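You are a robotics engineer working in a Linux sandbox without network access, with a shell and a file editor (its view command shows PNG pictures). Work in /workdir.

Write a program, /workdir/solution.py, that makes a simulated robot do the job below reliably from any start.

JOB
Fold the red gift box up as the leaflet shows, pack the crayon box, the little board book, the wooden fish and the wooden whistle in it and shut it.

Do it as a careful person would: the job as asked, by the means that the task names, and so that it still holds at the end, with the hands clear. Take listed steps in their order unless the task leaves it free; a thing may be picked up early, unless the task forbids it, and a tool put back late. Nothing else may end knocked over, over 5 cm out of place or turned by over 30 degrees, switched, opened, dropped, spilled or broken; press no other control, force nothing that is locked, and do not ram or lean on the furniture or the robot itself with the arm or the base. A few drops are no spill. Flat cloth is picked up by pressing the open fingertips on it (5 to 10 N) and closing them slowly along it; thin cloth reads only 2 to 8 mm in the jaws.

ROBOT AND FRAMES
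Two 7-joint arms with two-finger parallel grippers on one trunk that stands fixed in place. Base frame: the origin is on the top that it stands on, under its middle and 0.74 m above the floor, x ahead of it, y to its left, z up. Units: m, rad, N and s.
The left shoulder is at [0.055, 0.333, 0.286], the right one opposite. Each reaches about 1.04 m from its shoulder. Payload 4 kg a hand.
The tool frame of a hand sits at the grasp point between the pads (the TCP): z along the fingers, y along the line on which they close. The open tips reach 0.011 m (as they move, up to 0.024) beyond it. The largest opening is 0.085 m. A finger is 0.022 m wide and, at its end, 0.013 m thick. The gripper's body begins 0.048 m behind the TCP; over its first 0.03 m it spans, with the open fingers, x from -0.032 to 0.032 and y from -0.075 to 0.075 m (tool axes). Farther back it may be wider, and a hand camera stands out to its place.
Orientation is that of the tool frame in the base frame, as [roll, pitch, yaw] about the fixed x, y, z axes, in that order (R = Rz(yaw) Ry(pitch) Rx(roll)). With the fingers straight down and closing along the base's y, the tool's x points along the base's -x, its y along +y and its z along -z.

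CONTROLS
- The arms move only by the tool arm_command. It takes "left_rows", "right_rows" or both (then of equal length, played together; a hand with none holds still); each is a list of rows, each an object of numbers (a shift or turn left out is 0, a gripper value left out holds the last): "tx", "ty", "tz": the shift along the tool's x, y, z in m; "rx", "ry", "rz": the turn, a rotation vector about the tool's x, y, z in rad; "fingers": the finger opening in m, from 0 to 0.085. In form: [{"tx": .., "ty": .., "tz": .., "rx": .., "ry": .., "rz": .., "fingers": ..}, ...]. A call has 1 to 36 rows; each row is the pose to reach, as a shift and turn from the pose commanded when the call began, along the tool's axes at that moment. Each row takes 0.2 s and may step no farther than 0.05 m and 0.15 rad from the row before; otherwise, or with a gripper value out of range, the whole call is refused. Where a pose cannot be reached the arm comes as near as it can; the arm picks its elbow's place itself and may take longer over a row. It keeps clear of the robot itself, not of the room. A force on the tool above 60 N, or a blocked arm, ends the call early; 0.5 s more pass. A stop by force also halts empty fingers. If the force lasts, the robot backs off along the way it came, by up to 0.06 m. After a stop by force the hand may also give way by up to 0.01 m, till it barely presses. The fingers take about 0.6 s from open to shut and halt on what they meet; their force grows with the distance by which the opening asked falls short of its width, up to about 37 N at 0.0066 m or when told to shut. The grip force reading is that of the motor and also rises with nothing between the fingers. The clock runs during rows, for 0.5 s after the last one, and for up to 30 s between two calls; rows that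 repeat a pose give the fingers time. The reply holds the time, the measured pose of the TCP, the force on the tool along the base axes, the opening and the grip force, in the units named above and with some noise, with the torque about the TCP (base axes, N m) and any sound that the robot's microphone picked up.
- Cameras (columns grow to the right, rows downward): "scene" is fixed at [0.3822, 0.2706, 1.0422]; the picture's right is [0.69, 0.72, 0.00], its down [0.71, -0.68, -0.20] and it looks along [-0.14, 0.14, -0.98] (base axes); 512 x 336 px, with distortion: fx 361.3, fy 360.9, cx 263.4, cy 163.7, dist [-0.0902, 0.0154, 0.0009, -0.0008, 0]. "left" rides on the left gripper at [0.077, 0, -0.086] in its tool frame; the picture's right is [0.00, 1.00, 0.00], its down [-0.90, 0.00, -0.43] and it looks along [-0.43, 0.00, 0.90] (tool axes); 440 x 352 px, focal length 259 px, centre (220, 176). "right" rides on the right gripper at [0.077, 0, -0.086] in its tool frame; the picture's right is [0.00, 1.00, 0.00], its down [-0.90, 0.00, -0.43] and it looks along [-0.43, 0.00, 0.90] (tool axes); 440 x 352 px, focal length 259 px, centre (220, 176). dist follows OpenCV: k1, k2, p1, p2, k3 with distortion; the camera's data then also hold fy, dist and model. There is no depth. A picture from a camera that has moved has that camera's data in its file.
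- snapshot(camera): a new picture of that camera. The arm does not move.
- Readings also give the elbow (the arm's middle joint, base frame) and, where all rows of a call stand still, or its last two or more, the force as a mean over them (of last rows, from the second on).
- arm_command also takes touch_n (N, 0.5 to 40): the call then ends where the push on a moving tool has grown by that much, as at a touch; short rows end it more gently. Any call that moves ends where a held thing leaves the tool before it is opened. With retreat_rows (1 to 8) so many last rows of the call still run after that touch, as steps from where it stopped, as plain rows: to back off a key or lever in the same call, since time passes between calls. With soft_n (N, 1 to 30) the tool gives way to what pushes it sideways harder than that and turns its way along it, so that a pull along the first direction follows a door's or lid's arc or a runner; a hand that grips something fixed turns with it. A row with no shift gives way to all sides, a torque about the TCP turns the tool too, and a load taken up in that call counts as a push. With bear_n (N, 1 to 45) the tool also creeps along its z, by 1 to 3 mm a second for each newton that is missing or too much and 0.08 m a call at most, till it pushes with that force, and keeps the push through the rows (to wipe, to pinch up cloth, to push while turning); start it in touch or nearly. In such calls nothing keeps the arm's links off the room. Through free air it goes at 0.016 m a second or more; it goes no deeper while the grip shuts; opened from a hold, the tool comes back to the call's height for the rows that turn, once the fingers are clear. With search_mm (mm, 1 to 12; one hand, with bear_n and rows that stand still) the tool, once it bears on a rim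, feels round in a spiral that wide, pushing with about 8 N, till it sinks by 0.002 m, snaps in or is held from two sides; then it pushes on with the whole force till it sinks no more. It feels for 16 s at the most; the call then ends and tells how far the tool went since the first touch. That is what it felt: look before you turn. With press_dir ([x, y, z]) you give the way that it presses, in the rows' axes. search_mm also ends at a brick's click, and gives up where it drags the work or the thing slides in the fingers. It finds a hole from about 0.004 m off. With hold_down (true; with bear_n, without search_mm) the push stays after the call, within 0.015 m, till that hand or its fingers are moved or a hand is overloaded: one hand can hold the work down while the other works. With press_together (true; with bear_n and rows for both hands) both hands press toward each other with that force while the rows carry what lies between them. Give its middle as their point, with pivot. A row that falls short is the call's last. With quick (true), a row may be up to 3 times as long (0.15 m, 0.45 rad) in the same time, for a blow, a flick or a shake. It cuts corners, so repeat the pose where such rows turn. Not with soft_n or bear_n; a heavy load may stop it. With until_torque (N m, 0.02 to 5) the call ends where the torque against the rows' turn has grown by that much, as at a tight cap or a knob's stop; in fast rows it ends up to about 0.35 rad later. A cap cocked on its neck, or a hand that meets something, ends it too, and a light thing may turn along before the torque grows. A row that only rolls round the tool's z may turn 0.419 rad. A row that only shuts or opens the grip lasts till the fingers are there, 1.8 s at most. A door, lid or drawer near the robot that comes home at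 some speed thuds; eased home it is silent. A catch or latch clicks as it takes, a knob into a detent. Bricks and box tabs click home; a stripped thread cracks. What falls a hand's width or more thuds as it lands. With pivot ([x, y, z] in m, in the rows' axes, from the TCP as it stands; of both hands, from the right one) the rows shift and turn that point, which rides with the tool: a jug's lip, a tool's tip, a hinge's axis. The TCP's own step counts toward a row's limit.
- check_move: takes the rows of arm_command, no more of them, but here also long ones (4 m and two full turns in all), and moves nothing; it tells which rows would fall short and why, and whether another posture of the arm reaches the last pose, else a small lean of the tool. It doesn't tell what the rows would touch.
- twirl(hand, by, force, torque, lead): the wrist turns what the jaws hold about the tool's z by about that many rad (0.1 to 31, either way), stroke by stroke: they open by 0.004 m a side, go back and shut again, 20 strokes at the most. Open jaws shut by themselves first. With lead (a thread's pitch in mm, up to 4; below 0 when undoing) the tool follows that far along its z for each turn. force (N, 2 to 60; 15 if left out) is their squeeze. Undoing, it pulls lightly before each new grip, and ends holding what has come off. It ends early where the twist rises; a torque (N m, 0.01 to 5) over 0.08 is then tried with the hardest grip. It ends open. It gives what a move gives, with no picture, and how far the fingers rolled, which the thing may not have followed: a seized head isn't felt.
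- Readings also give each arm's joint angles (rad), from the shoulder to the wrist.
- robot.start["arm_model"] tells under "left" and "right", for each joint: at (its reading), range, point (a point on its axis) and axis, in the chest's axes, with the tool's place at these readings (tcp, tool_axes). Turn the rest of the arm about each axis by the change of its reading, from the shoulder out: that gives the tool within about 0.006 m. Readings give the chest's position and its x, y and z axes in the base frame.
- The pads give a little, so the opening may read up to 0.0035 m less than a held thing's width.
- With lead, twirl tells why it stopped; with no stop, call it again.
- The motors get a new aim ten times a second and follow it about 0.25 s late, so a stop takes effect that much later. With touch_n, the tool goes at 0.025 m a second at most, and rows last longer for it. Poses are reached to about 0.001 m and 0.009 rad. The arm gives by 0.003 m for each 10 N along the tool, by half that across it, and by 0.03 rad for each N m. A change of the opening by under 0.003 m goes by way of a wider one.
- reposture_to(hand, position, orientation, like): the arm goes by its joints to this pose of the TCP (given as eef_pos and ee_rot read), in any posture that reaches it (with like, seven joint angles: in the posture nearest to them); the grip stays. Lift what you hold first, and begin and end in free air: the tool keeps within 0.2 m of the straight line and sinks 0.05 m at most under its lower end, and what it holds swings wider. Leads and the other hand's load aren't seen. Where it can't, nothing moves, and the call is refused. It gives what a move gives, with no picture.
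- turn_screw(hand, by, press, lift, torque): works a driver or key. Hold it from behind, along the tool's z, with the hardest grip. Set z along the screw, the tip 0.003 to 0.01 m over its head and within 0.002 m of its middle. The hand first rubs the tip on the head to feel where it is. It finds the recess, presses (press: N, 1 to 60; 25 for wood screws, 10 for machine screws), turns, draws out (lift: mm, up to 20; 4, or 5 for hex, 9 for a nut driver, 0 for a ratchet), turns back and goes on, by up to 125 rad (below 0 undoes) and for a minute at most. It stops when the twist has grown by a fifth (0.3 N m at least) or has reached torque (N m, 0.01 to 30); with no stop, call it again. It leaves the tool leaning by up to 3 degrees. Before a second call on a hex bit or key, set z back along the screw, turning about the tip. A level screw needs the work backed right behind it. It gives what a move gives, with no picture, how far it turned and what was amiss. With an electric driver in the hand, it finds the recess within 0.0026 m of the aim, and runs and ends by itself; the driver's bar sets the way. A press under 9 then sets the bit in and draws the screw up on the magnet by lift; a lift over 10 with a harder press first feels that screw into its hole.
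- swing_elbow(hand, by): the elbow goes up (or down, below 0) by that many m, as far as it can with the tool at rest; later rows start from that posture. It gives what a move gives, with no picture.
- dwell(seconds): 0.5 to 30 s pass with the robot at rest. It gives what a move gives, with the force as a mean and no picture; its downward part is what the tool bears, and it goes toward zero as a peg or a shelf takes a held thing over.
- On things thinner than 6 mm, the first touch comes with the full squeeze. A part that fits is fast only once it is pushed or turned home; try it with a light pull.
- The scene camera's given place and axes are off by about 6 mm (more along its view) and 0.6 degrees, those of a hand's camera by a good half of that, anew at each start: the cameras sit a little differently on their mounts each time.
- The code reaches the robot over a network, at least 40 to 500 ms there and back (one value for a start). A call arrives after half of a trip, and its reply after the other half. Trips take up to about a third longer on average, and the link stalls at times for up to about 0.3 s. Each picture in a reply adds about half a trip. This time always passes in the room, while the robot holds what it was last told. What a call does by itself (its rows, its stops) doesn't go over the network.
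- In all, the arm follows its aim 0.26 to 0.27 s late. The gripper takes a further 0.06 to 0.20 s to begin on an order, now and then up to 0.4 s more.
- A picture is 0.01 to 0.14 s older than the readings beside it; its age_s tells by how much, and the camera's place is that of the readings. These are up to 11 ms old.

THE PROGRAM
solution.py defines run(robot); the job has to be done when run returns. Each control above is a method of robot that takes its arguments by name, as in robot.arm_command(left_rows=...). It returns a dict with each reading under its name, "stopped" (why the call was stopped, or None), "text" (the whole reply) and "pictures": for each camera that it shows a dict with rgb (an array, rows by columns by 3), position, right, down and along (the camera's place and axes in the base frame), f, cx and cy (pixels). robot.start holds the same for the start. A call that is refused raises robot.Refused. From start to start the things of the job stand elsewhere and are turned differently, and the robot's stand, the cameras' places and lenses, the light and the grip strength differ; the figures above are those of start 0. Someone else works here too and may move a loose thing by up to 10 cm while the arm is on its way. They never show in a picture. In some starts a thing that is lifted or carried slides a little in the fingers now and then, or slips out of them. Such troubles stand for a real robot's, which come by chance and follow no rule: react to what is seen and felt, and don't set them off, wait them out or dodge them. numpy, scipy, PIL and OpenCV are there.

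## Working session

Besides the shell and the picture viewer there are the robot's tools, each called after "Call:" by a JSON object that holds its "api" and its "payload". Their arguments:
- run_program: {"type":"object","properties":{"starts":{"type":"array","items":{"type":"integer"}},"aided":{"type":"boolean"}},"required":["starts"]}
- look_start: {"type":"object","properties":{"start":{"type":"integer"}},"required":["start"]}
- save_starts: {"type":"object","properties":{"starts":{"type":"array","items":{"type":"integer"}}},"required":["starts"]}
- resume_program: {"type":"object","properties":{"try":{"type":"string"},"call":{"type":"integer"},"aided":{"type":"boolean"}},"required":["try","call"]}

Start 0 reads:
time_s: 0.0
left_eef_pos: [0.206, 0.781, 0.2587]
left_ee_rot: [3.141, 0.0, 3.141]
left_contact_force: [-0.1, 0.0, -0.4]
left_torque: [0.01, -0.02, -0.01]
left_opening: 0.0851
left_finger_force: 0.0
left_joint angles: [-1.063, 0.435, 0.3, 1.471, -0.131, 1.255, -1.765]
left_elbow: [0.1419, 0.4885, 0.6672]
right_eef_pos: [0.4508, 0.0904, 0.2855]
right_ee_rot: [3.142, 0.0, 3.142]
right_contact_force: [-0.3, -0.5, -0.1]
right_torque: [-0.02, 0.02, -0.03]
right_opening: 0.0852
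right_finger_force: 0.0
right_joint angles: [0.855, 0.665, 0.08, 0.974, -0.049, 1.503, 2.353]
right_elbow: [0.2361, -0.1364, 0.6165]
chest position: [0.0001, -0.0001, 0.286]
chest axes: [[1.0, -0.0002, 0.0], [0.0002, 1.0, 0.0], [0.0, 0.0, 1.0]]
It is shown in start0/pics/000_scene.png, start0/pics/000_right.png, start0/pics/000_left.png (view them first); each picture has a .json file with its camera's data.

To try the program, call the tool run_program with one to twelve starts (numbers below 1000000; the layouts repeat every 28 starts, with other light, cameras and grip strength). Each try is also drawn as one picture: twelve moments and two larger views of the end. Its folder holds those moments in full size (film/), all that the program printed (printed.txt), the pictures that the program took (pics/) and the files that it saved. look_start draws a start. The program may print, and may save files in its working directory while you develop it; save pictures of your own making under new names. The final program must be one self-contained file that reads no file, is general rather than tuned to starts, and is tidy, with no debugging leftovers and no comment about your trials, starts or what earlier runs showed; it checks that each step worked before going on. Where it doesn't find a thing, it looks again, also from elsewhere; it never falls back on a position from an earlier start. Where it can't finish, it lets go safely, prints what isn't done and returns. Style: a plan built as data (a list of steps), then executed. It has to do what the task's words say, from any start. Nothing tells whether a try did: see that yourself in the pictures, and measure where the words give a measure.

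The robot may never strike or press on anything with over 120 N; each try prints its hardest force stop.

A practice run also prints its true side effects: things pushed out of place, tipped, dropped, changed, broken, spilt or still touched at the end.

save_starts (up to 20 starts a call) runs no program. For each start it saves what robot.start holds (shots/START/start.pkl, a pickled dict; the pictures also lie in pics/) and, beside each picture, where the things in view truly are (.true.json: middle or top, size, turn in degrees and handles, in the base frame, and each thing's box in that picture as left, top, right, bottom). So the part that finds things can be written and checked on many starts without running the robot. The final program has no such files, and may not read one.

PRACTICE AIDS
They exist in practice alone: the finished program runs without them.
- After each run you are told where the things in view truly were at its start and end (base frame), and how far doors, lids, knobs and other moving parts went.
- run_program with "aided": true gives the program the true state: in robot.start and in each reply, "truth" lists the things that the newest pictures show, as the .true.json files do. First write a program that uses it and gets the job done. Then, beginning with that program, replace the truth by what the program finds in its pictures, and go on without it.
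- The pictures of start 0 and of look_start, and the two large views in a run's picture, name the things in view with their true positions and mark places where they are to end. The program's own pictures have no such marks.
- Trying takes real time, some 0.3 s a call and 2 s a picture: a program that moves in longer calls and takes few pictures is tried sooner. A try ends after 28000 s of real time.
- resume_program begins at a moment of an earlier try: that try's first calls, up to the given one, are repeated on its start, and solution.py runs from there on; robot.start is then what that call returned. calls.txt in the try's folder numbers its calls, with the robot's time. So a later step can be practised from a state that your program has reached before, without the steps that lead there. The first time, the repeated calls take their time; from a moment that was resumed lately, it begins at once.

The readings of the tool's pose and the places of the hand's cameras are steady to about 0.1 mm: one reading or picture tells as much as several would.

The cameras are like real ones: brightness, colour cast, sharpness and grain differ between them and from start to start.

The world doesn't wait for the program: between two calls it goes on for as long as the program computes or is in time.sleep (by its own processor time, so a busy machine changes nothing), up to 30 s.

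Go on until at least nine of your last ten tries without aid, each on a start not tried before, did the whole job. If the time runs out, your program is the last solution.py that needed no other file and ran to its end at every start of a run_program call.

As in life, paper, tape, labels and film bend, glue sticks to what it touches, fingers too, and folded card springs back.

```bash
cd /workdir; ls -laR . | head -60; cat start0/pics/*.json; nproc; free -g; python3 -c "import cv2, scipy, numpy; print(cv2.__version__, scipy.__version__, numpy.__version__)"
```

```text
.:
total 16
drwxr-xr-x  4 agent agent 4096 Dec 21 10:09 .
drwxr-xr-x 22 root  root  4096 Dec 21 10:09 ..
drwxr-xr-x  2 agent agent 4096 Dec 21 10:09 pics
drwxr-xr-x  3 agent agent 4096 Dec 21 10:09 start0

./pics:
total 8
drwxr-xr-x 2 agent agent 4096 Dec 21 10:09 .
drwxr-xr-x 4 agent agent 4096 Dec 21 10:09 ..

./start0:
total 12
drwxr-xr-x 3 agent agent 4096 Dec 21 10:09 .
drwxr-xr-x 4 agent agent 4096 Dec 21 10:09 ..
drwxr-xr-x 2 agent agent 4096 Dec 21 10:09 pics

./start0/pics:
total 688
drwxr-xr-x 2 agent agent   4096 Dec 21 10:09 .
drwxr-xr-x 3 agent agent   4096 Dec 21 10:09 ..
-rw-r--r-- 1 agent agent    193 Jan  1  1970 000_left.json
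-rw-r--r-- 1 agent agent 207080 Jan  1  1970 000_left.png
-rw-r--r-- 1 agent agent    197 Jan  1  1970 000_right.json
-rw-r--r-- 1 agent agent 200779 Jan  1  1970 000_right.png
-rw-r--r-- 1 agent agent    276 Jan  1  1970 000_scene.json
-rw-r--r-- 1 agent agent 266410 Jan  1  1970 000_scene.png
{"position": [0.1292, 0.7809, 0.345], "right": [-0.0008, 1.0, -0.0016], "down": [0.903, 0.0014, 0.4297], "along": [0.4297, -0.001, -0.903], "f": 259.1, "cx": 220.0, "cy": 176.0, "age_s": 0.069}{"position": [0.3732, 0.0904, 0.3709], "right": [-0.0008, 1.0, -0.0013], "down": [0.9029, 0.0013, 0.4298], "along": [0.4298, -0.0009, -0.9029], "f": 259.1, "cx": 220.0, "cy": 176.0, "age_s": 0.069}{"position": [0.3822, 0.2706, 1.0422], "right": [0.6928, 0.7211, 0.0], "down": [0.7066, -0.6788, -0.1999], "along": [-0.1441, 0.1385, -0.9798], "f": 361.3, "cx": 263.4, "cy": 163.7, "fy": 360.9, "dist": [-0.0902, 0.0154, 0.0009, -0.0008, 0], "model": "radial", "age_s": 0.075}2
               total        used        free      shared  buff/cache   available
Mem:               3           0           3           0           0           3
Swap:              0           0           0
4.12.0 1.16.1 2.3.5
```

View /workdir/start0/pics/000_scene.png

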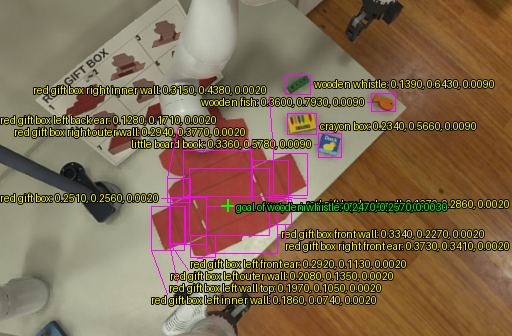

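View /workdir/start0/pics/000_right.png

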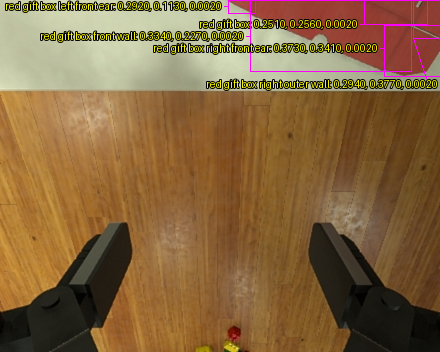

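View /workdir/start0/pics/000_left.png

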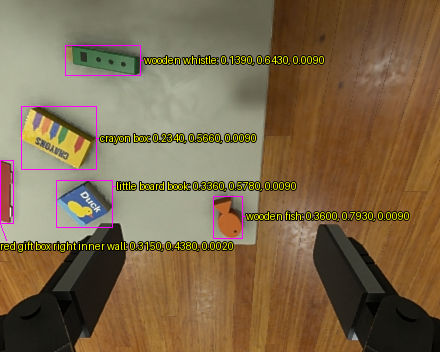

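Call:
{"api": "save_starts", "payload": {"starts": [0,1,2,3,4,5,6,7,8,9,10,11,12,13,14,15,16,17,18,19]}}

```text
shots/0: start.pkl, pics/000_scene.true.json, pics/000_right.true.json, pics/000_left.true.json
shots/1: start.pkl, pics/000_scene.true.json, pics/000_right.true.json, pics/000_left.true.json
shots/2: start.pkl, pics/000_scene.true.json, pics/000_right.true.json, pics/000_left.true.json
shots/3: start.pkl, pics/000_scene.true.json, pics/000_right.true.json, pics/000_left.true.json
shots/4: start.pkl, pics/000_scene.true.json, pics/000_right.true.json, pics/000_left.true.json
shots/5: start.pkl, pics/000_scene.true.json, pics/000_right.true.json, pics/000_left.true.json
shots/6: start.pkl, pics/000_scene.true.json, pics/000_right.true.json, pics/000_left.true.json
shots/7: start.pkl, pics/000_scene.true.json, pics/000_right.true.json, pics/000_left.true.json
shots/8: start.pkl, pics/000_scene.true.json, pics/000_right.true.json, pics/000_left.true.json
shots/9: start.pkl, pics/000_scene.true.json, pics/000_right.true.json, pics/000_left.true.json
shots/10: start.pkl, pics/000_scene.true.json, pics/000_right.true.json, pics/000_left.true.json
shots/11: start.pkl, pics/000_scene.true.json, pics/000_right.true.json, pics/000_left.true.json
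shots/12: start.pkl, pics/000_scene.true.json, pics/000_right.true.json, pics/000_left.true.json
shots/13: start.pkl, pics/000_scene.true.json, pics/000_right.true.json, pics/000_left.true.json
shots/14: start.pkl, pics/000_scene.true.json, pics/000_right.true.json, pics/000_left.true.json
shots/15: start.pkl, pics/000_scene.true.json, pics/000_right.true.json, pics/000_left.true.json
shots/16: start.pkl, pics/000_scene.true.json, pics/000_right.true.json, pics/000_left.true.json
shots/17: start.pkl, pics/000_scene.true.json, pics/000_right.true.json, pics/000_left.true.json
shots/18: start.pkl, pics/000_scene.true.json, pics/000_right.true.json, pics/000_left.true.json
shots/19: start.pkl, pics/000_scene.true.json, pics/000_right.true.json, pics/000_left.true.json
```

Call:
{"api": "save_starts", "payload": {"starts": [20,21,22,23,24,25,26,27]}}

```text
shots/20: start.pkl, pics/000_scene.true.json, pics/000_right.true.json, pics/000_left.true.json
shots/21: start.pkl, pics/000_scene.true.json, pics/000_right.true.json, pics/000_left.true.json
shots/22: start.pkl, pics/000_scene.true.json, pics/000_right.true.json, pics/000_left.true.json
shots/23: start.pkl, pics/000_scene.true.json, pics/000_right.true.json, pics/000_left.true.json
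shots/24: start.pkl, pics/000_scene.true.json, pics/000_right.true.json, pics/000_left.true.json
shots/25: start.pkl, pics/000_scene.true.json, pics/000_right.true.json, pics/000_left.true.json
shots/26: start.pkl, pics/000_scene.true.json, pics/000_right.true.json, pics/000_left.true.json
shots/27: start.pkl, pics/000_scene.true.json, pics/000_right.true.json, pics/000_left.true.json
```

```bash
cd /workdir; ls shots/0 shots/0/pics; cat shots/0/pics/000_scene.true.json; python3 -c "
import pickle
s=pickle.load(open('shots/0/start.pkl','rb'))
for k,v in s.items():
    if k=='pictures':
        for c,p in v.items(): print(c,{a:(b if a!='rgb' else b.shape) for a,b in p.items()})
    else: print(k,':',v)
"
```

```text
shots/0:
pics
start.pkl

shots/0/pics:
000_left.json
000_left.png
000_left.true.json
000_right.json
000_right.png
000_right.true.json
000_scene.json
000_scene.png
000_scene.true.json
{"time_s": 0.0, "things": [{"name": "red gift box", "centre": [0.251, 0.256, 0.002], "size": [0.196, 0.118, 0.003], "yaw": 70.0, "tilt": 0, "foot_top_z": [0.0, 0.003], "box": [189, 168, 269, 235]}, {"name": "crayon box", "centre": [0.234, 0.566, 0.009], "size": [0.078, 0.046, 0.017], "yaw": -124.0, "tilt": 0, "foot_top_z": [0.0, 0.017], "box": [287, 113, 316, 134]}, {"name": "red gift box inside", "top": [0.247, 0.257, 0.003], "size": [0.152, 0.091], "yaw": 70.0}, {"name": "little board book", "centre": [0.336, 0.578, 0.009], "size": [0.054, 0.054, 0.017], "yaw": 30.0, "tilt": 0, "foot_top_z": [0.0, 0.017], "box": [318, 133, 341, 157]}, {"name": "wooden fish", "centre": [0.36, 0.793, 0.009], "size": [0.066, 0.036, 0.017], "yaw": 17.0, "tilt": 0, "foot_top_z": [0.0, 0.017], "box": [371, 93, 395, 111]}, {"name": "wooden whistle", "centre": [0.139, 0.643, 0.009], "size": [0.082, 0.02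, 0.017], "yaw": -100.0, "tilt": 0, "foot_top_z": [0.0, 0.017], "box": [285, 75, 310, 94]}, {"name": "red gift box left front ear", "centre": [0.292, 0.113, 0.002], "handles": [[0.282, 0.094, 0.002]], "moves": "turns", "axis": [-0.94, 0.33, 0.0], "pivot": [0.303, 0.137, 0.002], "now": -0.0, "shut_open": [90.0, 0.0], "box": [190, 235, 215, 257]}, {"name": "red gift box front wall", "centre": [0.334, 0.227, 0.002], "moves": "turns", "axis": [-0.33, -0.94, 0.0], "pivot": [0.306, 0.236, 0.002], "now": 0.0, "shut_open": [90.0, 0.0], "box": [206, 206, 277, 253]}, {"name": "red gift box left outer wall", "centre": [0.208, 0.135, 0.002], "moves": "turns", "axis": [-0.94, 0.33, 0.0], "pivot": [0.218, 0.163, 0.002], "now": -0.0, "shut_open": [90.0, 0.0], "box": [170, 197, 206, 244]}, {"name": "red gift box left wall top", "centre": [0.197, 0.105, 0.002], "moves": "turns", "axis": [-0.94, 0.33, 0.0], "pivot": [0.198, 0.108, 0.002], "now": 0.0, "shut_open": [90.0, 0.0], "box": [169, 206, 185, 243]}, {"name": "red gift box right front ear", "centre": [0.373, 0.341, 0.002], "handles": [[0.377, 0.362, 0.002]], "moves": "turns", "axis": [0.94, -0.33, 0.0], "pivot": [0.367, 0.316, 0.002], "now": -0.0, "shut_open": [90.0, 0.0], "box": [269, 199, 291, 224]}, {"name": "red gift box left inner wall", "centre": [0.186, 0.074, 0.002], "handles": [[0.179, 0.054, 0.002]], "moves": "turns", "axis": [-0.94, 0.33, 0.0], "pivot": [0.196, 0.101, 0.002], "now": 0.0, "shut_open": [90.0, 0.0], "box": [151, 206, 184, 250]}, {"name": "red gift box right outer wall", "centre": [0.294, 0.377, 0.002], "moves": "turns", "axis": [0.94, -0.33, 0.0], "pivot": [0.284, 0.349, 0.002], "now": -0.0, "shut_open": [90.0, 0.0], "box": [252, 160, 288, 206]}, {"name": "red gift box left back ear", "centre": [0.128, 0.171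, 0.002], "handles": [[0.125, 0.15, 0.002]], "moves": "turns", "axis": [-0.94, 0.33, 0.0], "pivot": [0.135, 0.197, 0.002], "now": 0.0, "shut_open": [90.0, 0.0], "box": [167, 178, 190, 202]}, {"name": "red gift box right inner wall", "centre": [0.315, 0.438, 0.002], "handles": [[0.323, 0.458, 0.002]], "moves": "turns", "axis": [0.94, -0.33, 0.0], "pivot": [0.306, 0.411, 0.002], "now": 0.0, "shut_open": [90.0, 0.0], "box": [273, 153, 307, 195]}, {"name": "red gift box back wall", "centre": [0.167, 0.286, 0.002], "moves": "turns", "axis": [0.33, 0.94, 0.0], "pivot": [0.195, 0.276, 0.002], "now": -0.0, "shut_open": [90.0, 0.0], "box": [183, 150, 251, 196]}]}stopped : None
text : time_s: 0.0
left_eef_pos: [0.206, 0.781, 0.2587]
left_ee_rot: [3.141, 0.0, 3.141]
left_contact_force: [-0.1, 0.0, -0.4]
left_torque: [0.01, -0.02, -0.01]
left_opening: 0.0851
left_finger_force: 0.0
left_joint angles: [-1.063, 0.435, 0.3, 1.471, -0.131, 1.255, -1.765]
left_elbow: [0.1419, 0.4885, 0.6672]
right_eef_pos: [0.4508, 0.0904, 0.2855]
right_ee_rot: [3.142, 0.0, 3.142]
right_contact_force: [-0.3, -0.5, -0.1]
right_torque: [-0.02, 0.02, -0.03]
right_opening: 0.0852
right_finger_force: 0.0
right_joint angles: [0.855, 0.665, 0.08, 0.974, -0.049, 1.503, 2.353]
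right_elbow: [0.2361, -0.1364, 0.6165]
chest position: [0.0001, -0.0001, 0.286]
chest axes: [[1.0, -0.0002, 0.0], [0.0002, 1.0, 0.0], [0.0, 0.0, 1.0]]
time_s : 0.0
left_eef_pos : [0.206, 0.781, 0.2587]
left_ee_rot : [3.141, 0.0, 3.141]
left_contact_force : [-0.1, 0.0, -0.4]
left_torque : [0.01, -0.02, -0.01]
left_opening : 0.0851
left_finger_force : 0.0
left_joint angles : [-1.063, 0.435, 0.3, 1.471, -0.131, 1.255, -1.765]
left_elbow : [0.1419, 0.4885, 0.6672]
right_eef_pos : [0.4508, 0.0904, 0.2855]
right_ee_rot : [3.142, 0.0, 3.142]
right_contact_force : [-0.3, -0.5, -0.1]
right_torque : [-0.02, 0.02, -0.03]
right_opening : 0.0852
right_finger_force : 0.0
right_joint angles : [0.855, 0.665, 0.08, 0.974, -0.049, 1.503, 2.353]
right_elbow : [0.2361, -0.1364, 0.6165]
chest position : [0.0001, -0.0001, 0.286]
chest axes : [[1.0, -0.0002, 0.0], [0.0002, 1.0, 0.0], [0.0, 0.0, 1.0]]
scene {'position': array([0.3822, 0.2706, 1.0422]), 'right': array([0.6928, 0.7211, 0.    ]), 'down': array([ 0.7066, -0.6788, -0.1999]), 'along': array([-0.1441,  0.1385, -0.9798]), 'f': 361.3, 'cx': 263.4, 'cy': 163.7, 'fy': 360.9, 'dist': array([-0.0902,  0.0154,  0.0009, -0.0008,  0.    ]), 'model': 'radial', 'age_s': 0.075, 'rgb': (336, 512, 3)}
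right {'position': array([0.3732, 0.0904, 0.3709]), 'right': array([-8.0e-04,  1.0e+00, -1.3e-03]), 'down': array([0.9029, 0.0013, 0.4298]), 'along': array([ 4.298e-01, -9.000e-04, -9.029e-01]), 'f': 259.1, 'cx': 220.0, 'cy': 176.0, 'age_s': 0.069, 'rgb': (352, 440, 3)}
left {'position': array([0.1292, 0.7809, 0.345 ]), 'right': array([-8.0e-04,  1.0e+00, -1.6e-03]), 'down': array([0.903 , 0.0014, 0.4297]), 'along': array([ 0.4297, -0.001 , -0.903 ]), 'f': 259.1, 'cx': 220.0, 'cy': 176.0, 'age_s': 0.069, 'rgb': (352, 440, 3)}
arm_model : {'left': {'at': [-1.06343, 0.43529, 0.29985, 1.47096, -0.13142, 1.25507, -1.76383], 'range': [[-3.05433, 3.05433], [-2.19911, 2.19911], [-3.05433, 3.05433], [0.03491, 2.53073], [-3.05433, 3.05433], [-2.04204, 2.04204], [-3.05433, 3.05433]], 'point': [[0.06, 0.33, -0.1283], [0.0553, 0.3326, 0.0], [0.0928, 0.4132, 0.1908], [0.1421, 0.4893, 0.3808], [0.1863, 0.6823, 0.3153], [0.2057, 0.7811, 0.2824], [0.2059, 0.7811, 0.1149]], 'axis': [[0.0, 0.0, -1.0], [-0.874, 0.4859, 0.0], [0.2049, 0.3686, 0.9067], [-0.9652, 0.2301, 0.1246], [0.1823, 0.9329, -0.3104], [-0.9814, 0.1918, 0.0], [0.0, 0.0, -1.0]], 'slides': [False, False, False, False, False, False, False], 'tcp': [0.2059, 0.7811, -0.0271], 'tool_axes': [[-1.0, 0.0, 0.0], [0.0, 1.0, 0.0], [0.0, 0.0, -1.0]]}, 'right': {'at': [0.85591, 0.66567, 0.08029, 0.97389, -0.04957, 1.50343, 2.35201], 'range': [[-3.05433, 3.05433], [-2.19911, 2.19911], [-3.05433, 3.05433], [0.03491, 2.53073], [-3.05433, 3.05433], [-2.04204, 2.04204], [-3.05433, 3.05433]], 'point': [[0.06, -0.33, -0.1283], [0.0641, -0.3335, 0.0], [0.1541, -0.2396, 0.1655], [0.2347, -0.137, 0.3306], [0.3766, 0.0151, 0.3163], [0.4509, 0.0903, 0.3092], [0.4508, 0.0904, 0.1418]], 'axis': [[0.0, 0.0, 1.0], [-0.7552, 0.6555, 0.0], [-0.4049, -0.4664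, -0.7865], [-0.7114, 0.7011, -0.0495], [-0.7027, -0.7083, 0.0671], [-0.7099, 0.7043, -0.0001], [-0.0001, -0.0001, 1.0]], 'slides': [False, False, False, False, False, False, False], 'tcp': [0.4509, 0.0904, -0.0003], 'tool_axes': [[-1.0, 0.0002, -0.0001], [0.0002, 1.0, 0.0001], [0.0001, 0.0001, -1.0]]}}
```

```bash
cd /workdir; mkdir -p v; python3 -c "
import cv2, numpy as np
im=cv2.imread('shots/0/pics/000_scene.png')
cv2.imwrite('v/a.png',cv2.resize(im,None,fx=3,fy=3,interpolation=cv2.INTER_CUBIC))
ims=[cv2.imread(f'shots/{i}/pics/000_scene.png') for i in range(28)]
for k in range(3):
    sub=ims[k*12:(k+1)*12]
    while len(sub)<12: sub.append(np.zeros_like(ims[0]))
    cv2.imwrite(f'v/m{k}.png',np.vstack([np.hstack(sub[r*3:r*3+3]) for r in range(4)]))
"
```

```text
(no output)
```

View /workdir/v/a.png

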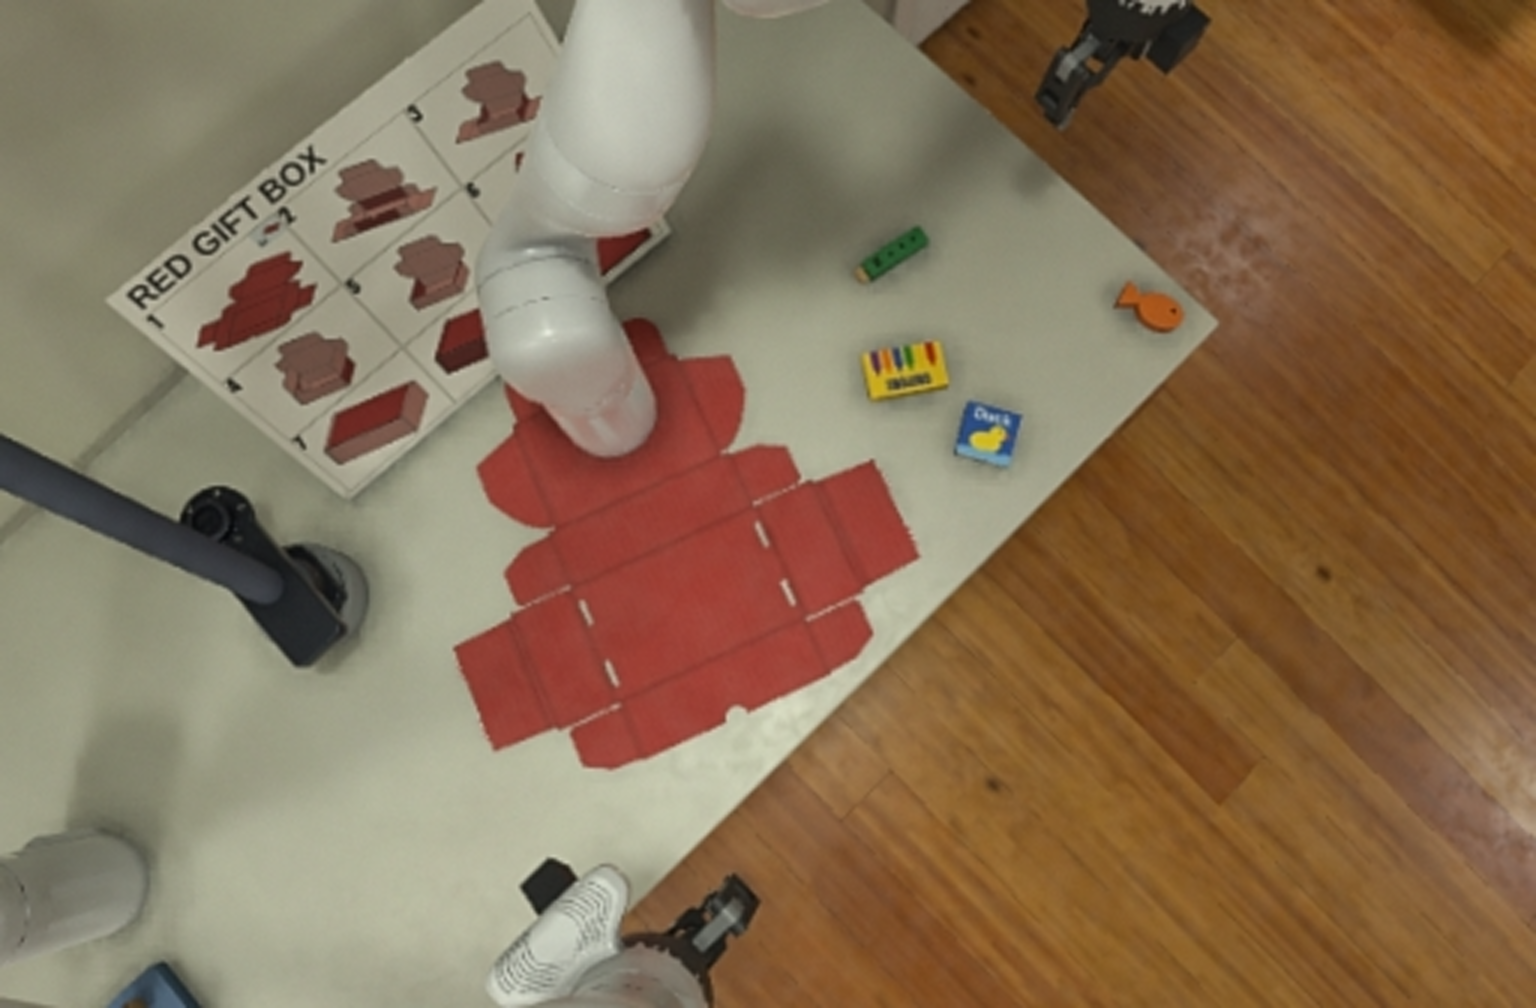

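View /workdir/v/m0.png

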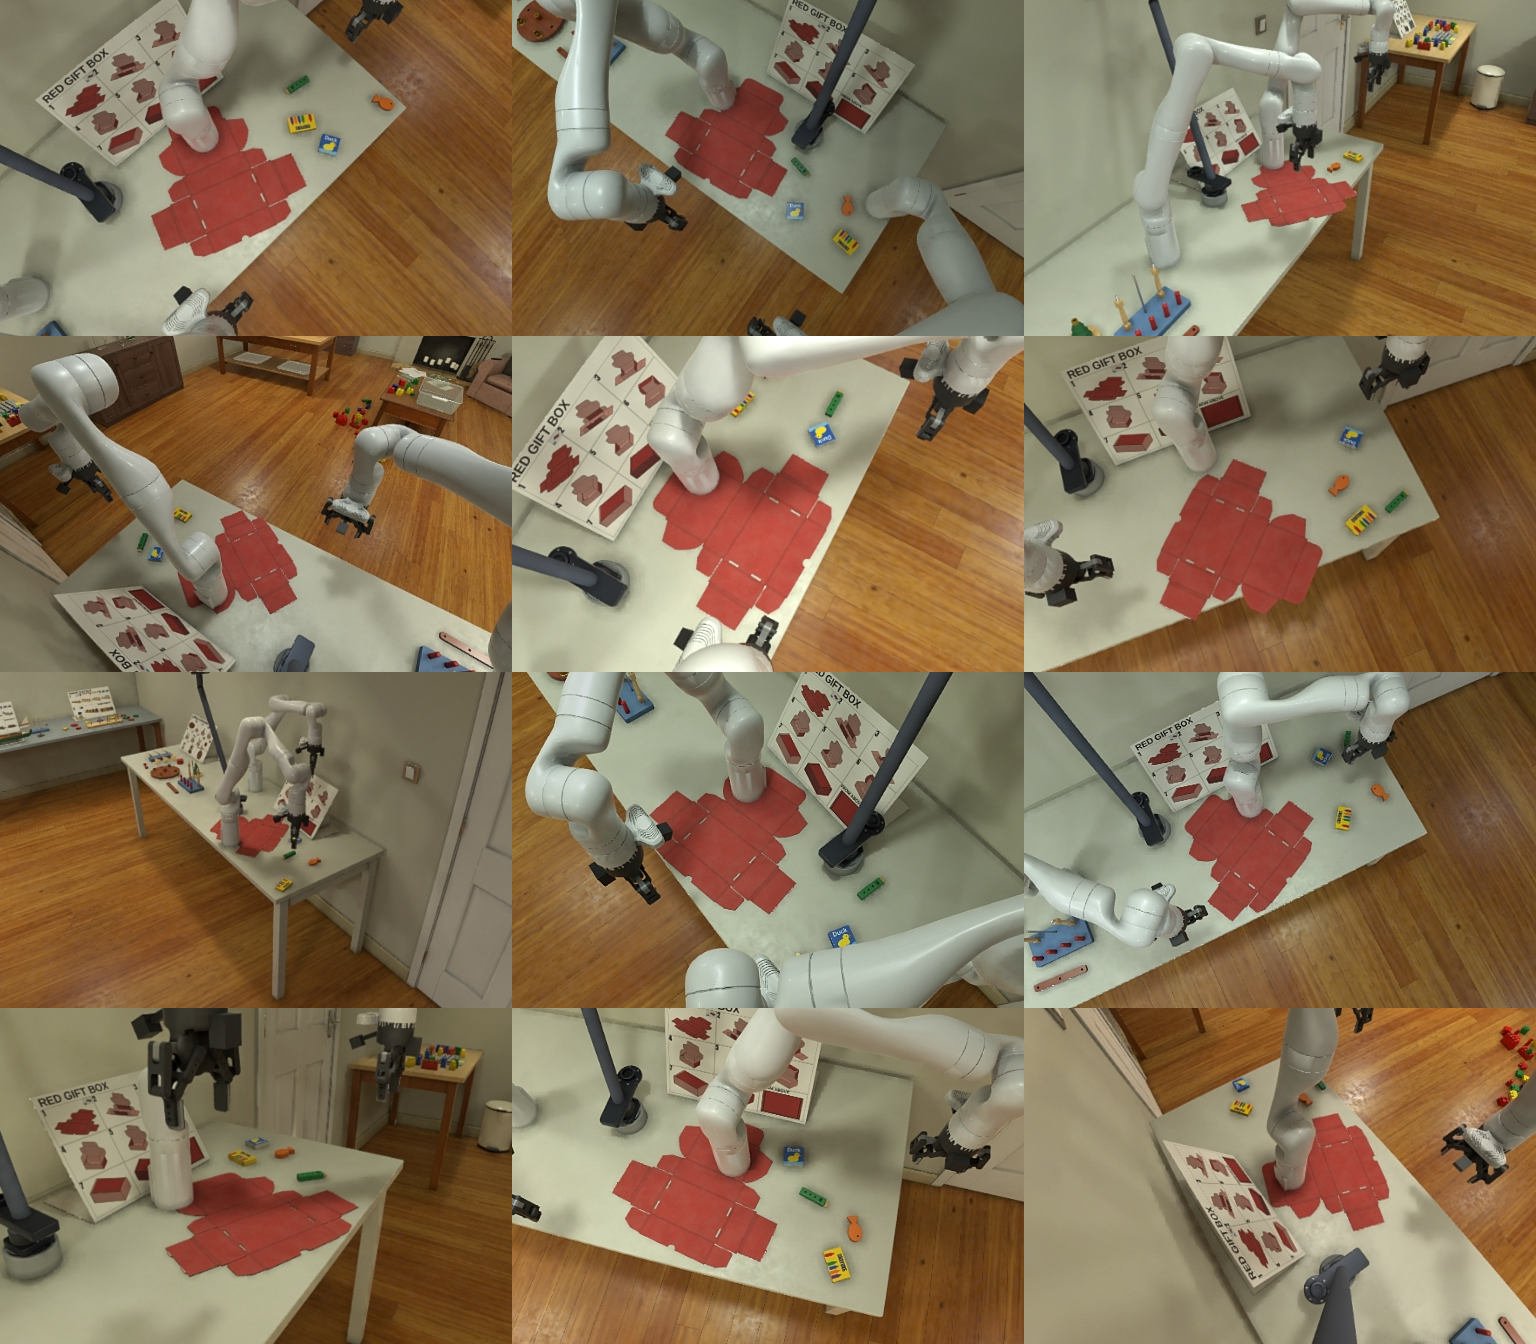

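View /workdir/v/m1.png

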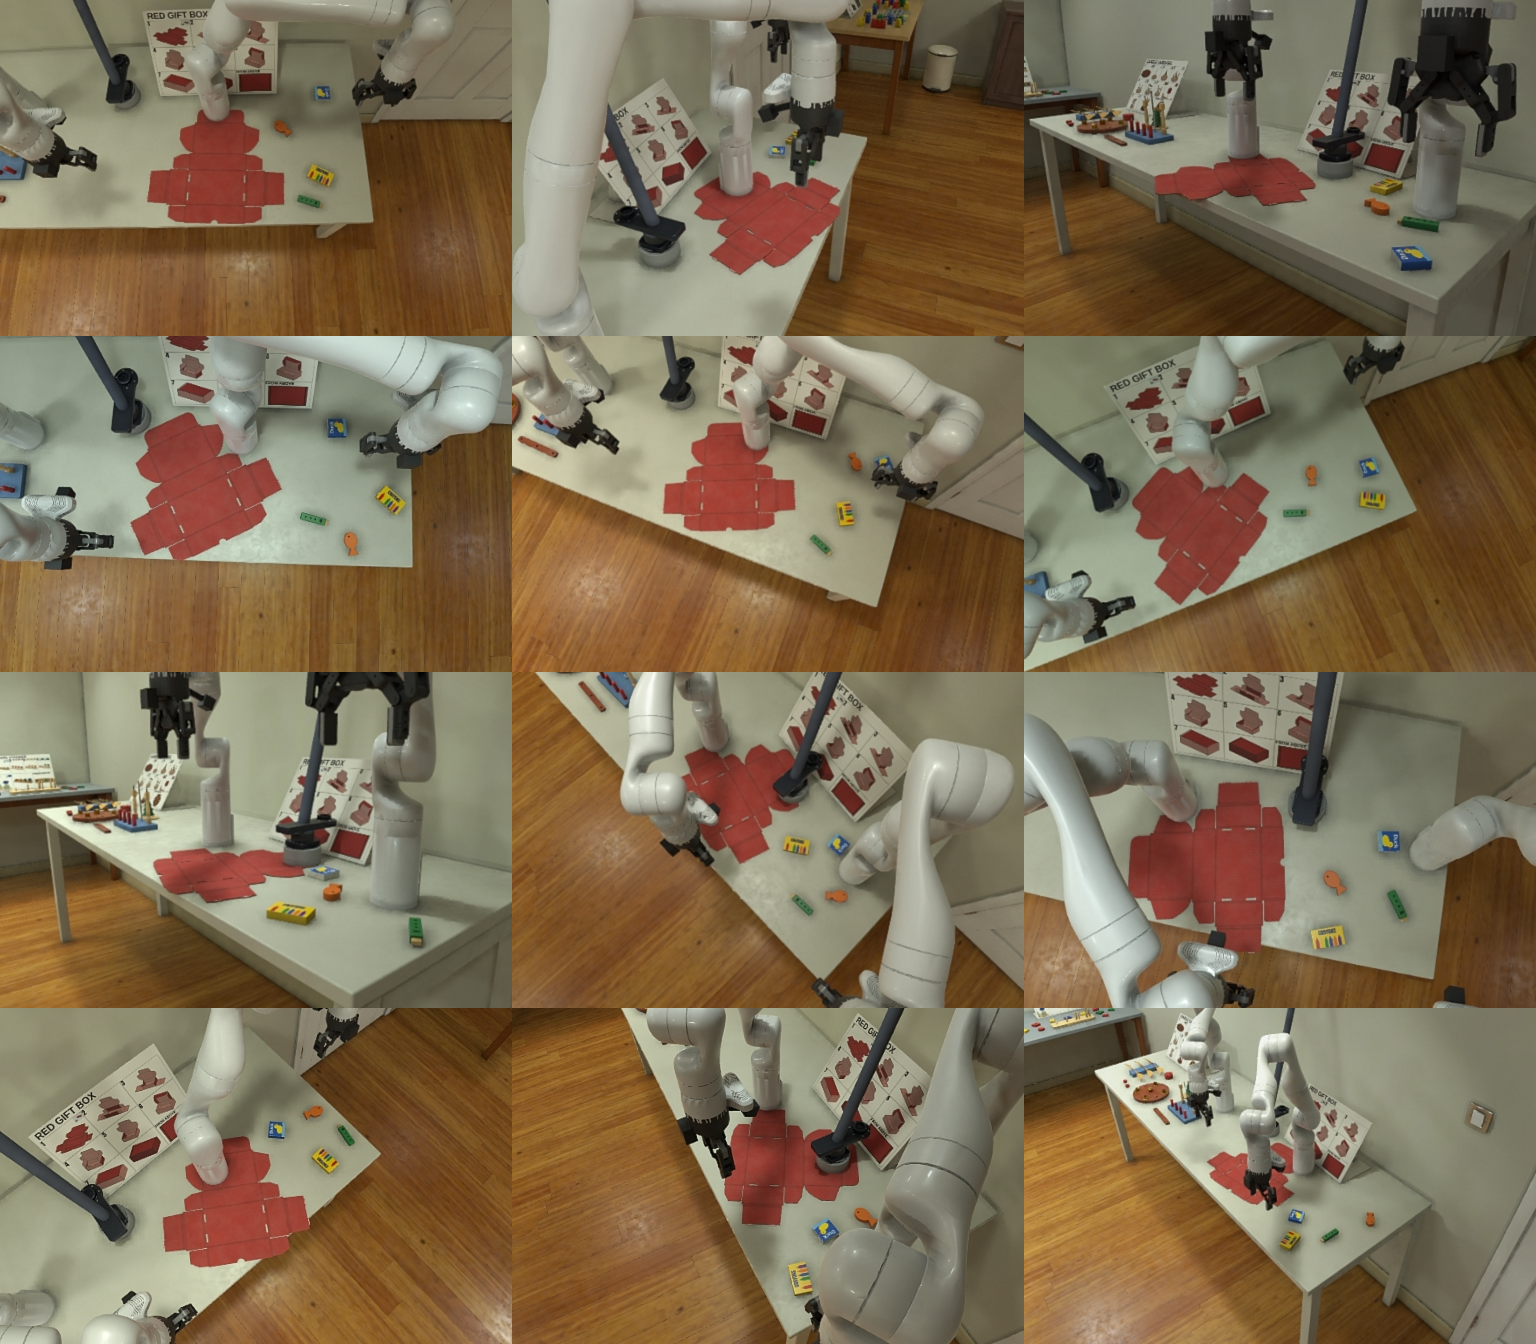

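```bash
cd /workdir; python3 -c "
import pickle, json, glob, numpy as np
names=set()
for i in range(28):
    s=pickle.load(open(f'shots/{i}/start.pkl','rb'))
    T={}
    for f in glob.glob(f'shots/{i}/pics/*.true.json'):
        for t in json.load(open(f))['things']:
            T[t['name']]=t; names.add(t['name'])
    b=T.get('red gift box')
    fw=T.get('red gift box front wall')
    d=None
    if fw and b:
        v=np.array(fw['pivot'])-b['centre']; d=round(np.degrees(np.arctan2(v[1],v[0])))
    print(i,'box',b and (b['centre'][:3],b['size']),'front dir',d,'|',[ (n.split()[-1],T[n]['centre'][:2]) for n in ['crayon box','little board book','wooden fish','wooden whistle'] if n in T],'L',np.round(s['left_eef_pos'],2),'R',np.round(s['right_eef_pos'],2))
print(sorted(names))
"
```

```text
0 box ([0.251, 0.256, 0.002], [0.196, 0.118, 0.003]) front dir -20 | [('box', [0.234, 0.566]), ('book', [0.336, 0.578]), ('fish', [0.36, 0.793]), ('whistle', [0.139, 0.643])] L [0.21 0.78 0.26] R [0.45 0.09 0.29]
1 box ([0.215, -0.202, 0.002], [0.196, 0.118, 0.003]) front dir 6 | [('box', [0.228, 0.304]), ('book', [0.24, 0.112]), ('fish', [0.127, 0.246]), ('whistle', [0.109, 0.045])] L [0.53 0.25 0.24] R [ 0.44 -0.14  0.3 ]
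2 box ([0.289, 0.162, 0.002], [0.196, 0.118, 0.003]) front dir -40 | [('box', [0.345, 0.546]), ('fish', [0.308, 0.427])] L [0.39 0.59 0.34] R [0.38 0.03 0.28]
3 box ([0.259, 0.295, 0.002], [0.196, 0.118, 0.003]) front dir -30 | [('box', [0.247, 0.666]), ('book', [0.055, 0.612]), ('fish', [0.189, 0.773]), ('whistle', [0.058, 0.704])] L [0.06 0.8  0.24] R [0.37 0.04 0.23]
4 box ([0.275, 0.271, 0.002], [0.196, 0.118, 0.003]) front dir -4 | [('box', [0.042, 0.556]), ('book', [0.276, 0.573]), ('whistle', [0.267, 0.673])] L [0.47 0.59 0.28] R [0.37 0.04 0.34]
5 box ([0.292, 0.297, 0.002], [0.196, 0.118, 0.003]) front dir -135 | [('box', [0.399, 0.678]), ('book', [0.162, 0.756]), ('fish', [0.285, 0.665]), ('whistle', [0.386, 0.795])] L [0.21 0.78 0.3 ] R [0.37 0.06 0.29]
6 box ([0.205, -0.218, 0.002], [0.196, 0.118, 0.003]) front dir -12 | [('box', [0.389, -0.652]), ('book', [0.393, -0.259]), ('fish', [0.509, -0.441]), ('whistle', [0.378, -0.405])] L [ 0.45 -0.08  0.34] R [ 0.43 -0.64  0.24]
7 box ([0.233, -0.231, 0.002], [0.196, 0.118, 0.003]) front dir 12 | [('book', [0.148, 0.159]), ('whistle', [0.001, 0.11])] L [0.42 0.18 0.28] R [ 0.43 -0.16  0.25]
8 box ([0.25, 0.284, 0.002], [0.196, 0.118, 0.003]) front dir None | [('box', [0.247, 0.596]), ('book', [0.01, 0.637]), ('fish', [0.219, 0.757]), ('whistle', [-0.002, 0.745])] L [0.17 0.66 0.32] R [0.38 0.02 0.33]
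9 box ([0.314, 0.353, 0.002], [0.196, 0.118, 0.003]) front dir -23 | [('box', [0.062, 0.622]), ('book', [0.035, 0.748]), ('fish', [0.147, 0.723]), ('whistle', [0.288, 0.622])] L [0.47 0.59 0.27] R [0.37 0.07 0.34]
10 box ([0.215, 0.261, 0.002], [0.196, 0.118, 0.003]) front dir -11 | [('box', [0.273, 0.655]), ('book', [0.011, 0.487]), ('fish', [0.173, 0.683]), ('whistle', [0.114, 0.566])] L [0.06 0.8  0.25] R [0.38 0.01 0.31]
11 box ([0.241, 0.261, 0.002], [0.196, 0.118, 0.003]) front dir -18 | [('box', [0.058, 0.679]), ('book', [0.114, 0.787]), ('fish', [0.289, 0.58]), ('whistle', [0.391, 0.621])] L [0.4  0.54 0.33] R [0.37 0.04 0.25]
12 box ([0.345, 0.333, 0.002], [0.196, 0.118, 0.003]) front dir -2 | [('box', [0.315, 0.676]), ('book', [0.006, 0.707]), ('fish', [0.141, 0.558]), ('whistle', [0.402, 0.636])] L [0.21 0.78 0.31] R [0.37 0.03 0.32]
13 box ([0.237, 0.236, 0.002], [0.196, 0.118, 0.003]) front dir -19 | [('box', [0.13, 0.669]), ('book', [0.102, 0.556]), ('fish', [-0.008, 0.455]), ('whistle', [0.23, 0.569])] L [0.06 0.68 0.31] R [0.38 0.02 0.34]
14 box ([0.156, -0.137, 0.002], [0.196, 0.118, 0.003]) front dir 153 | [('box', [0.015, 0.178]), ('book', [0.301, 0.404]), ('fish', [0.144, 0.236]), ('whistle', [0.163, 0.343])] L [0.43 0.49 0.25] R [0.38 0.03 0.26]
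15 box ([0.26, 0.231, 0.002], [0.196, 0.118, 0.003]) front dir 28 | [('box', [0.227, 0.77]), ('book', [0.014, 0.612]), ('fish', [0.356, 0.655]), ('whistle', [0.29, 0.548])] L [0.17 0.66 0.33] R [0.37 0.04 0.32]
16 box ([0.298, 0.322, 0.002], [0.196, 0.118, 0.003]) front dir None | [('box', [0.221, 0.705]), ('book', [0.0, 0.78]), ('fish', [0.028, 0.685]), ('whistle', [0.348, 0.665])] L [0.21 0.78 0.29] R [0.37 0.04 0.33]
17 box ([0.25, 0.256, 0.002], [0.196, 0.118, 0.003]) front dir 31 | [('box', [0.337, 0.764]), ('book', [0.231, 0.801]), ('fish', [0.186, 0.618]), ('whistle', [0.281, 0.525])] L [0.07 0.81 0.3 ] R [0.38 0.01 0.24]
18 box ([0.238, -0.1, 0.002], [0.196, 0.118, 0.003]) front dir -17 | [('box', [0.268, 0.257]), ('book', [0.047, 0.125]), ('fish', [0.129, 0.229]), ('whistle', [0.165, 0.448])] L [0.38 0.49 0.32] R [0.38 0.03 0.3 ]
19 box ([0.19, -0.132, 0.002], [0.196, 0.118, 0.003]) front dir -17 | [('box', [0.132, 0.149]), ('book', [0.034, 0.24]), ('fish', [0.158, 0.348]), ('whistle', [0.252, 0.289])] L [0.39 0.49 0.34] R [0.38 0.01 0.23]
20 box ([0.182, -0.143, 0.002], [0.196, 0.118, 0.003]) front dir 103 | [('box', [0.319, 0.114]), ('book', [0.051, 0.225]), ('fish', [0.182, 0.105]), ('whistle', [0.21, 0.273])] L [0.46 0.29 0.3 ] R [ 0.45 -0.09  0.27]
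21 box ([0.236, 0.277, 0.002], [0.196, 0.118, 0.003]) front dir -32 | [('box', [0.268, 0.624]), ('book', [0.083, 0.578]), ('fish', [0.116, 0.718]), ('whistle', [0.245, 0.742])] L [0.06 0.8  0.24] R [0.38 0.01 0.27]
22 box ([0.183, -0.099, 0.002], [0.196, 0.118, 0.003]) front dir -31 | [('box', [0.279, 0.279]), ('book', [0.151, 0.196]), ('fish', [0.031, 0.213])] L [0.36 0.49 0.34] R [0.37 0.07 0.33]
23 box ([0.286, 0.222, 0.002], [0.196, 0.118, 0.003]) front dir 10 | [('box', [0.378, 0.628]), ('book', [0.277, 0.546]), ('fish', [0.058, 0.743]), ('whistle', [0.244, 0.702])] L [0.47 0.58 0.25] R [0.38 0.03 0.25]
24 box ([0.237, -0.106, 0.002], [0.196, 0.118, 0.003]) front dir 12 | [('box', [0.267, 0.136]), ('book', [0.087, 0.101]), ('fish', [0.274, 0.302]), ('whistle', [-0.005, 0.179])] L [0.49 0.39 0.24] R [ 0.45 -0.09  0.23]
25 box ([0.257, -0.177, 0.002], [0.196, 0.118, 0.003]) front dir -16 | [('box', [0.049, 0.139]), ('fish', [0.233, 0.184]), ('whistle', [0.319, 0.193])] L [0.46 0.29 0.26] R [ 0.37 -0.06  0.32]
26 box ([0.162, 0.135, 0.002], [0.196, 0.118, 0.003]) front dir -63 | [('box', [0.026, -0.121]), ('book', [0.229, -0.079]), ('fish', [0.287, -0.307]), ('whistle', [0.323, -0.016])] L [0.42 0.18 0.25] R [ 0.47 -0.27  0.26]
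27 box ([0.174, -0.157, 0.002], [0.196, 0.118, 0.003]) front dir -81 | [('box', [0.247, 0.225]), ('book', [0.317, 0.124]), ('fish', [0.238, 0.319]), ('whistle', [0.041, 0.178])] L [0.45 0.3  0.31] R [ 0.38 -0.03  0.31]
['crayon box', 'gift box leaflet', 'little board book', 'pillar', 'red gift box', 'red gift box back wall', 'red gift box front wall', 'red gift box inside', 'red gift box left back ear', 'red gift box left front ear', 'red gift box left inner wall', 'red gift box left lid wing', 'red gift box left outer wall', 'red gift box left wall top', 'red gift box lid', 'red gift box right back ear', 'red gift box right front ear', 'red gift box right inner wall', 'red gift box right lid wing', 'red gift box right outer wall', 'red gift box right wall top', 'red gift box tuck flap', 'wooden fish', 'wooden whistle']
```

```bash
cd /workdir; python3 -c "
import pickle, json, glob, numpy as np
for i in range(28):
    T={}
    for f in glob.glob(f'shots/{i}/pics/*.true.json'):
        for t in json.load(open(f))['things']:
            T[t['name']]=t
    print(i,len(T),[ {k:v for k,v in T[n].items() if k!='box'} for n in ['pillar','gift box leaflet'] if n in T])
    if i in (5,):
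        for t in T.values(): print('   ',t)
"
```

```text
0 16 []
1 16 []
2 16 []
3 16 []
4 16 []
5 15 []
    {'name': 'red gift box', 'centre': [0.292, 0.297, 0.002], 'size': [0.196, 0.118, 0.003], 'yaw': -45.0, 'tilt': 0, 'foot_top_z': [0.0, 0.003]}
    {'name': 'crayon box', 'centre': [0.399, 0.678, 0.009], 'size': [0.078, 0.046, 0.017], 'yaw': 111.0, 'tilt': 0, 'foot_top_z': [0.0, 0.017], 'box': [132, 202, 186, 241]}
    {'name': 'red gift box inside', 'top': [0.294, 0.3, 0.003], 'size': [0.152, 0.091], 'yaw': -45.0}
    {'name': 'little board book', 'centre': [0.162, 0.756, 0.009], 'size': [0.054, 0.054, 0.017], 'yaw': -134.0, 'tilt': 0, 'foot_top_z': [0.0, 0.017], 'box': [171, 46, 228, 106]}
    {'name': 'wooden fish', 'centre': [0.285, 0.665, 0.009], 'size': [0.066, 0.036, 0.017], 'yaw': 116.0, 'tilt': 0, 'foot_top_z': [0.0, 0.017], 'box': [120, 146, 165, 179]}
    {'name': 'wooden whistle', 'centre': [0.386, 0.795, 0.009], 'size': [0.082, 0.02, 0.017], 'yaw': 112.0, 'tilt': 0, 'foot_top_z': [0.0, 0.017], 'box': [203, 203, 251, 229]}
    {'name': 'red gift box right front ear', 'centre': [0.316, 0.15, 0.002], 'handles': [[0.334, 0.138, 0.002]], 'moves': 'turns', 'axis': [-0.7, -0.71, 0.0], 'pivot': [0.296, 0.167, 0.002], 'now': -0.0, 'shut_open': [90.0, 0.0]}
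    {'name': 'red gift box right inner wall', 'centre': [0.429, 0.161, 0.002], 'handles': [[0.444, 0.147, 0.002]], 'moves': 'turns', 'axis': [-0.7, -0.71, 0.0], 'pivot': [0.408, 0.182, 0.002], 'now': 0.0, 'shut_open': [90.0, 0.0]}
    {'name': 'red gift box right wall top', 'centre': [0.406, 0.184, 0.002], 'moves': 'turns', 'axis': [-0.7, -0.71, 0.0], 'pivot': [0.404, 0.187, 0.002], 'now': 0.0, 'shut_open': [90.0, 0.0]}
    {'name': 'red gift box right outer wall', 'centre': [0.383, 0.207, 0.002], 'moves': 'turns', 'axis': [-0.7, -0.71, 0.0], 'pivot': [0.362, 0.228, 0.002], 'now': -0.0, 'shut_open': [90.0, 0.0]}
    {'name': 'red gift box right back ear', 'centre': [0.439, 0.274, 0.002], 'handles': [[0.451, 0.257, 0.002]], 'moves': 'turns', 'axis': [-0.7, -0.71, 0.0], 'pivot': [0.422, 0.294, 0.002], 'now': 0.0, 'shut_open': [90.0, 0.0]}
    {'name': 'red gift box front wall', 'centre': [0.23, 0.234, 0.002], 'moves': 'turns', 'axis': [-0.71, 0.7, 0.0], 'pivot': [0.25, 0.255, 0.002], 'now': 0.0, 'shut_open': [90.0, 0.0]}
    {'name': 'red gift box back wall', 'centre': [0.354, 0.36, 0.002], 'moves': 'turns', 'axis': [0.71, -0.7, 0.0], 'pivot': [0.333, 0.339, 0.002], 'now': -0.0, 'shut_open': [90.0, 0.0], 'box': [0, 165, 13, 188]}
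    {'name': 'red gift box right lid wing', 'centre': [0.493, 0.346, 0.002], 'handles': [[0.516, 0.341, 0.002]], 'moves': 'turns', 'axis': [-0.7, -0.71, 0.0], 'pivot': [0.476, 0.36, 0.002], 'now': 0.0, 'shut_open': [90.0, 0.0], 'box': [0, 256, 21, 277]}
    {'name': 'red gift box left lid wing', 'centre': [0.338, 0.499, 0.002], 'handles': [[0.333, 0.522, 0.002]], 'moves': 'turns', 'axis': [0.7, 0.71, 0.0], 'pivot': [0.352, 0.482, 0.002], 'now': 0.0, 'shut_open': [90.0, 0.0], 'box': [12, 171, 76, 214]}
6 13 [{'name': 'gift box leaflet', 'centre': [0.422, -0.011, 0.133], 'size': [0.42, 0.193, 0.265], 'yaw': -51.0, 'tilt': 0, 'foot_top_z': [0.0, 0.265]}]
7 16 []
8 16 []
9 16 []
10 12 []
11 16 []
12 16 []
13 13 []
14 16 []
15 16 []
16 16 []
17 16 [{'name': 'pillar', 'centre': [0.175, -0.315, 0.083], 'size': [0.016, 0.016, 0.148], 'yaw': 90.0, 'tilt': 0, 'foot_top_z': [0.009, 0.157]}]
18 16 []
19 16 []
20 15 []
21 14 []
22 13 []
23 16 []
24 16 []
25 16 []
26 16 [{'name': 'gift box leaflet', 'centre': [0.492, 0.083, 0.133], 'size': [0.42, 0.193, 0.265], 'yaw': -90.0, 'tilt': 0, 'foot_top_z': [0.0, 0.265]}]
27 16 []
```

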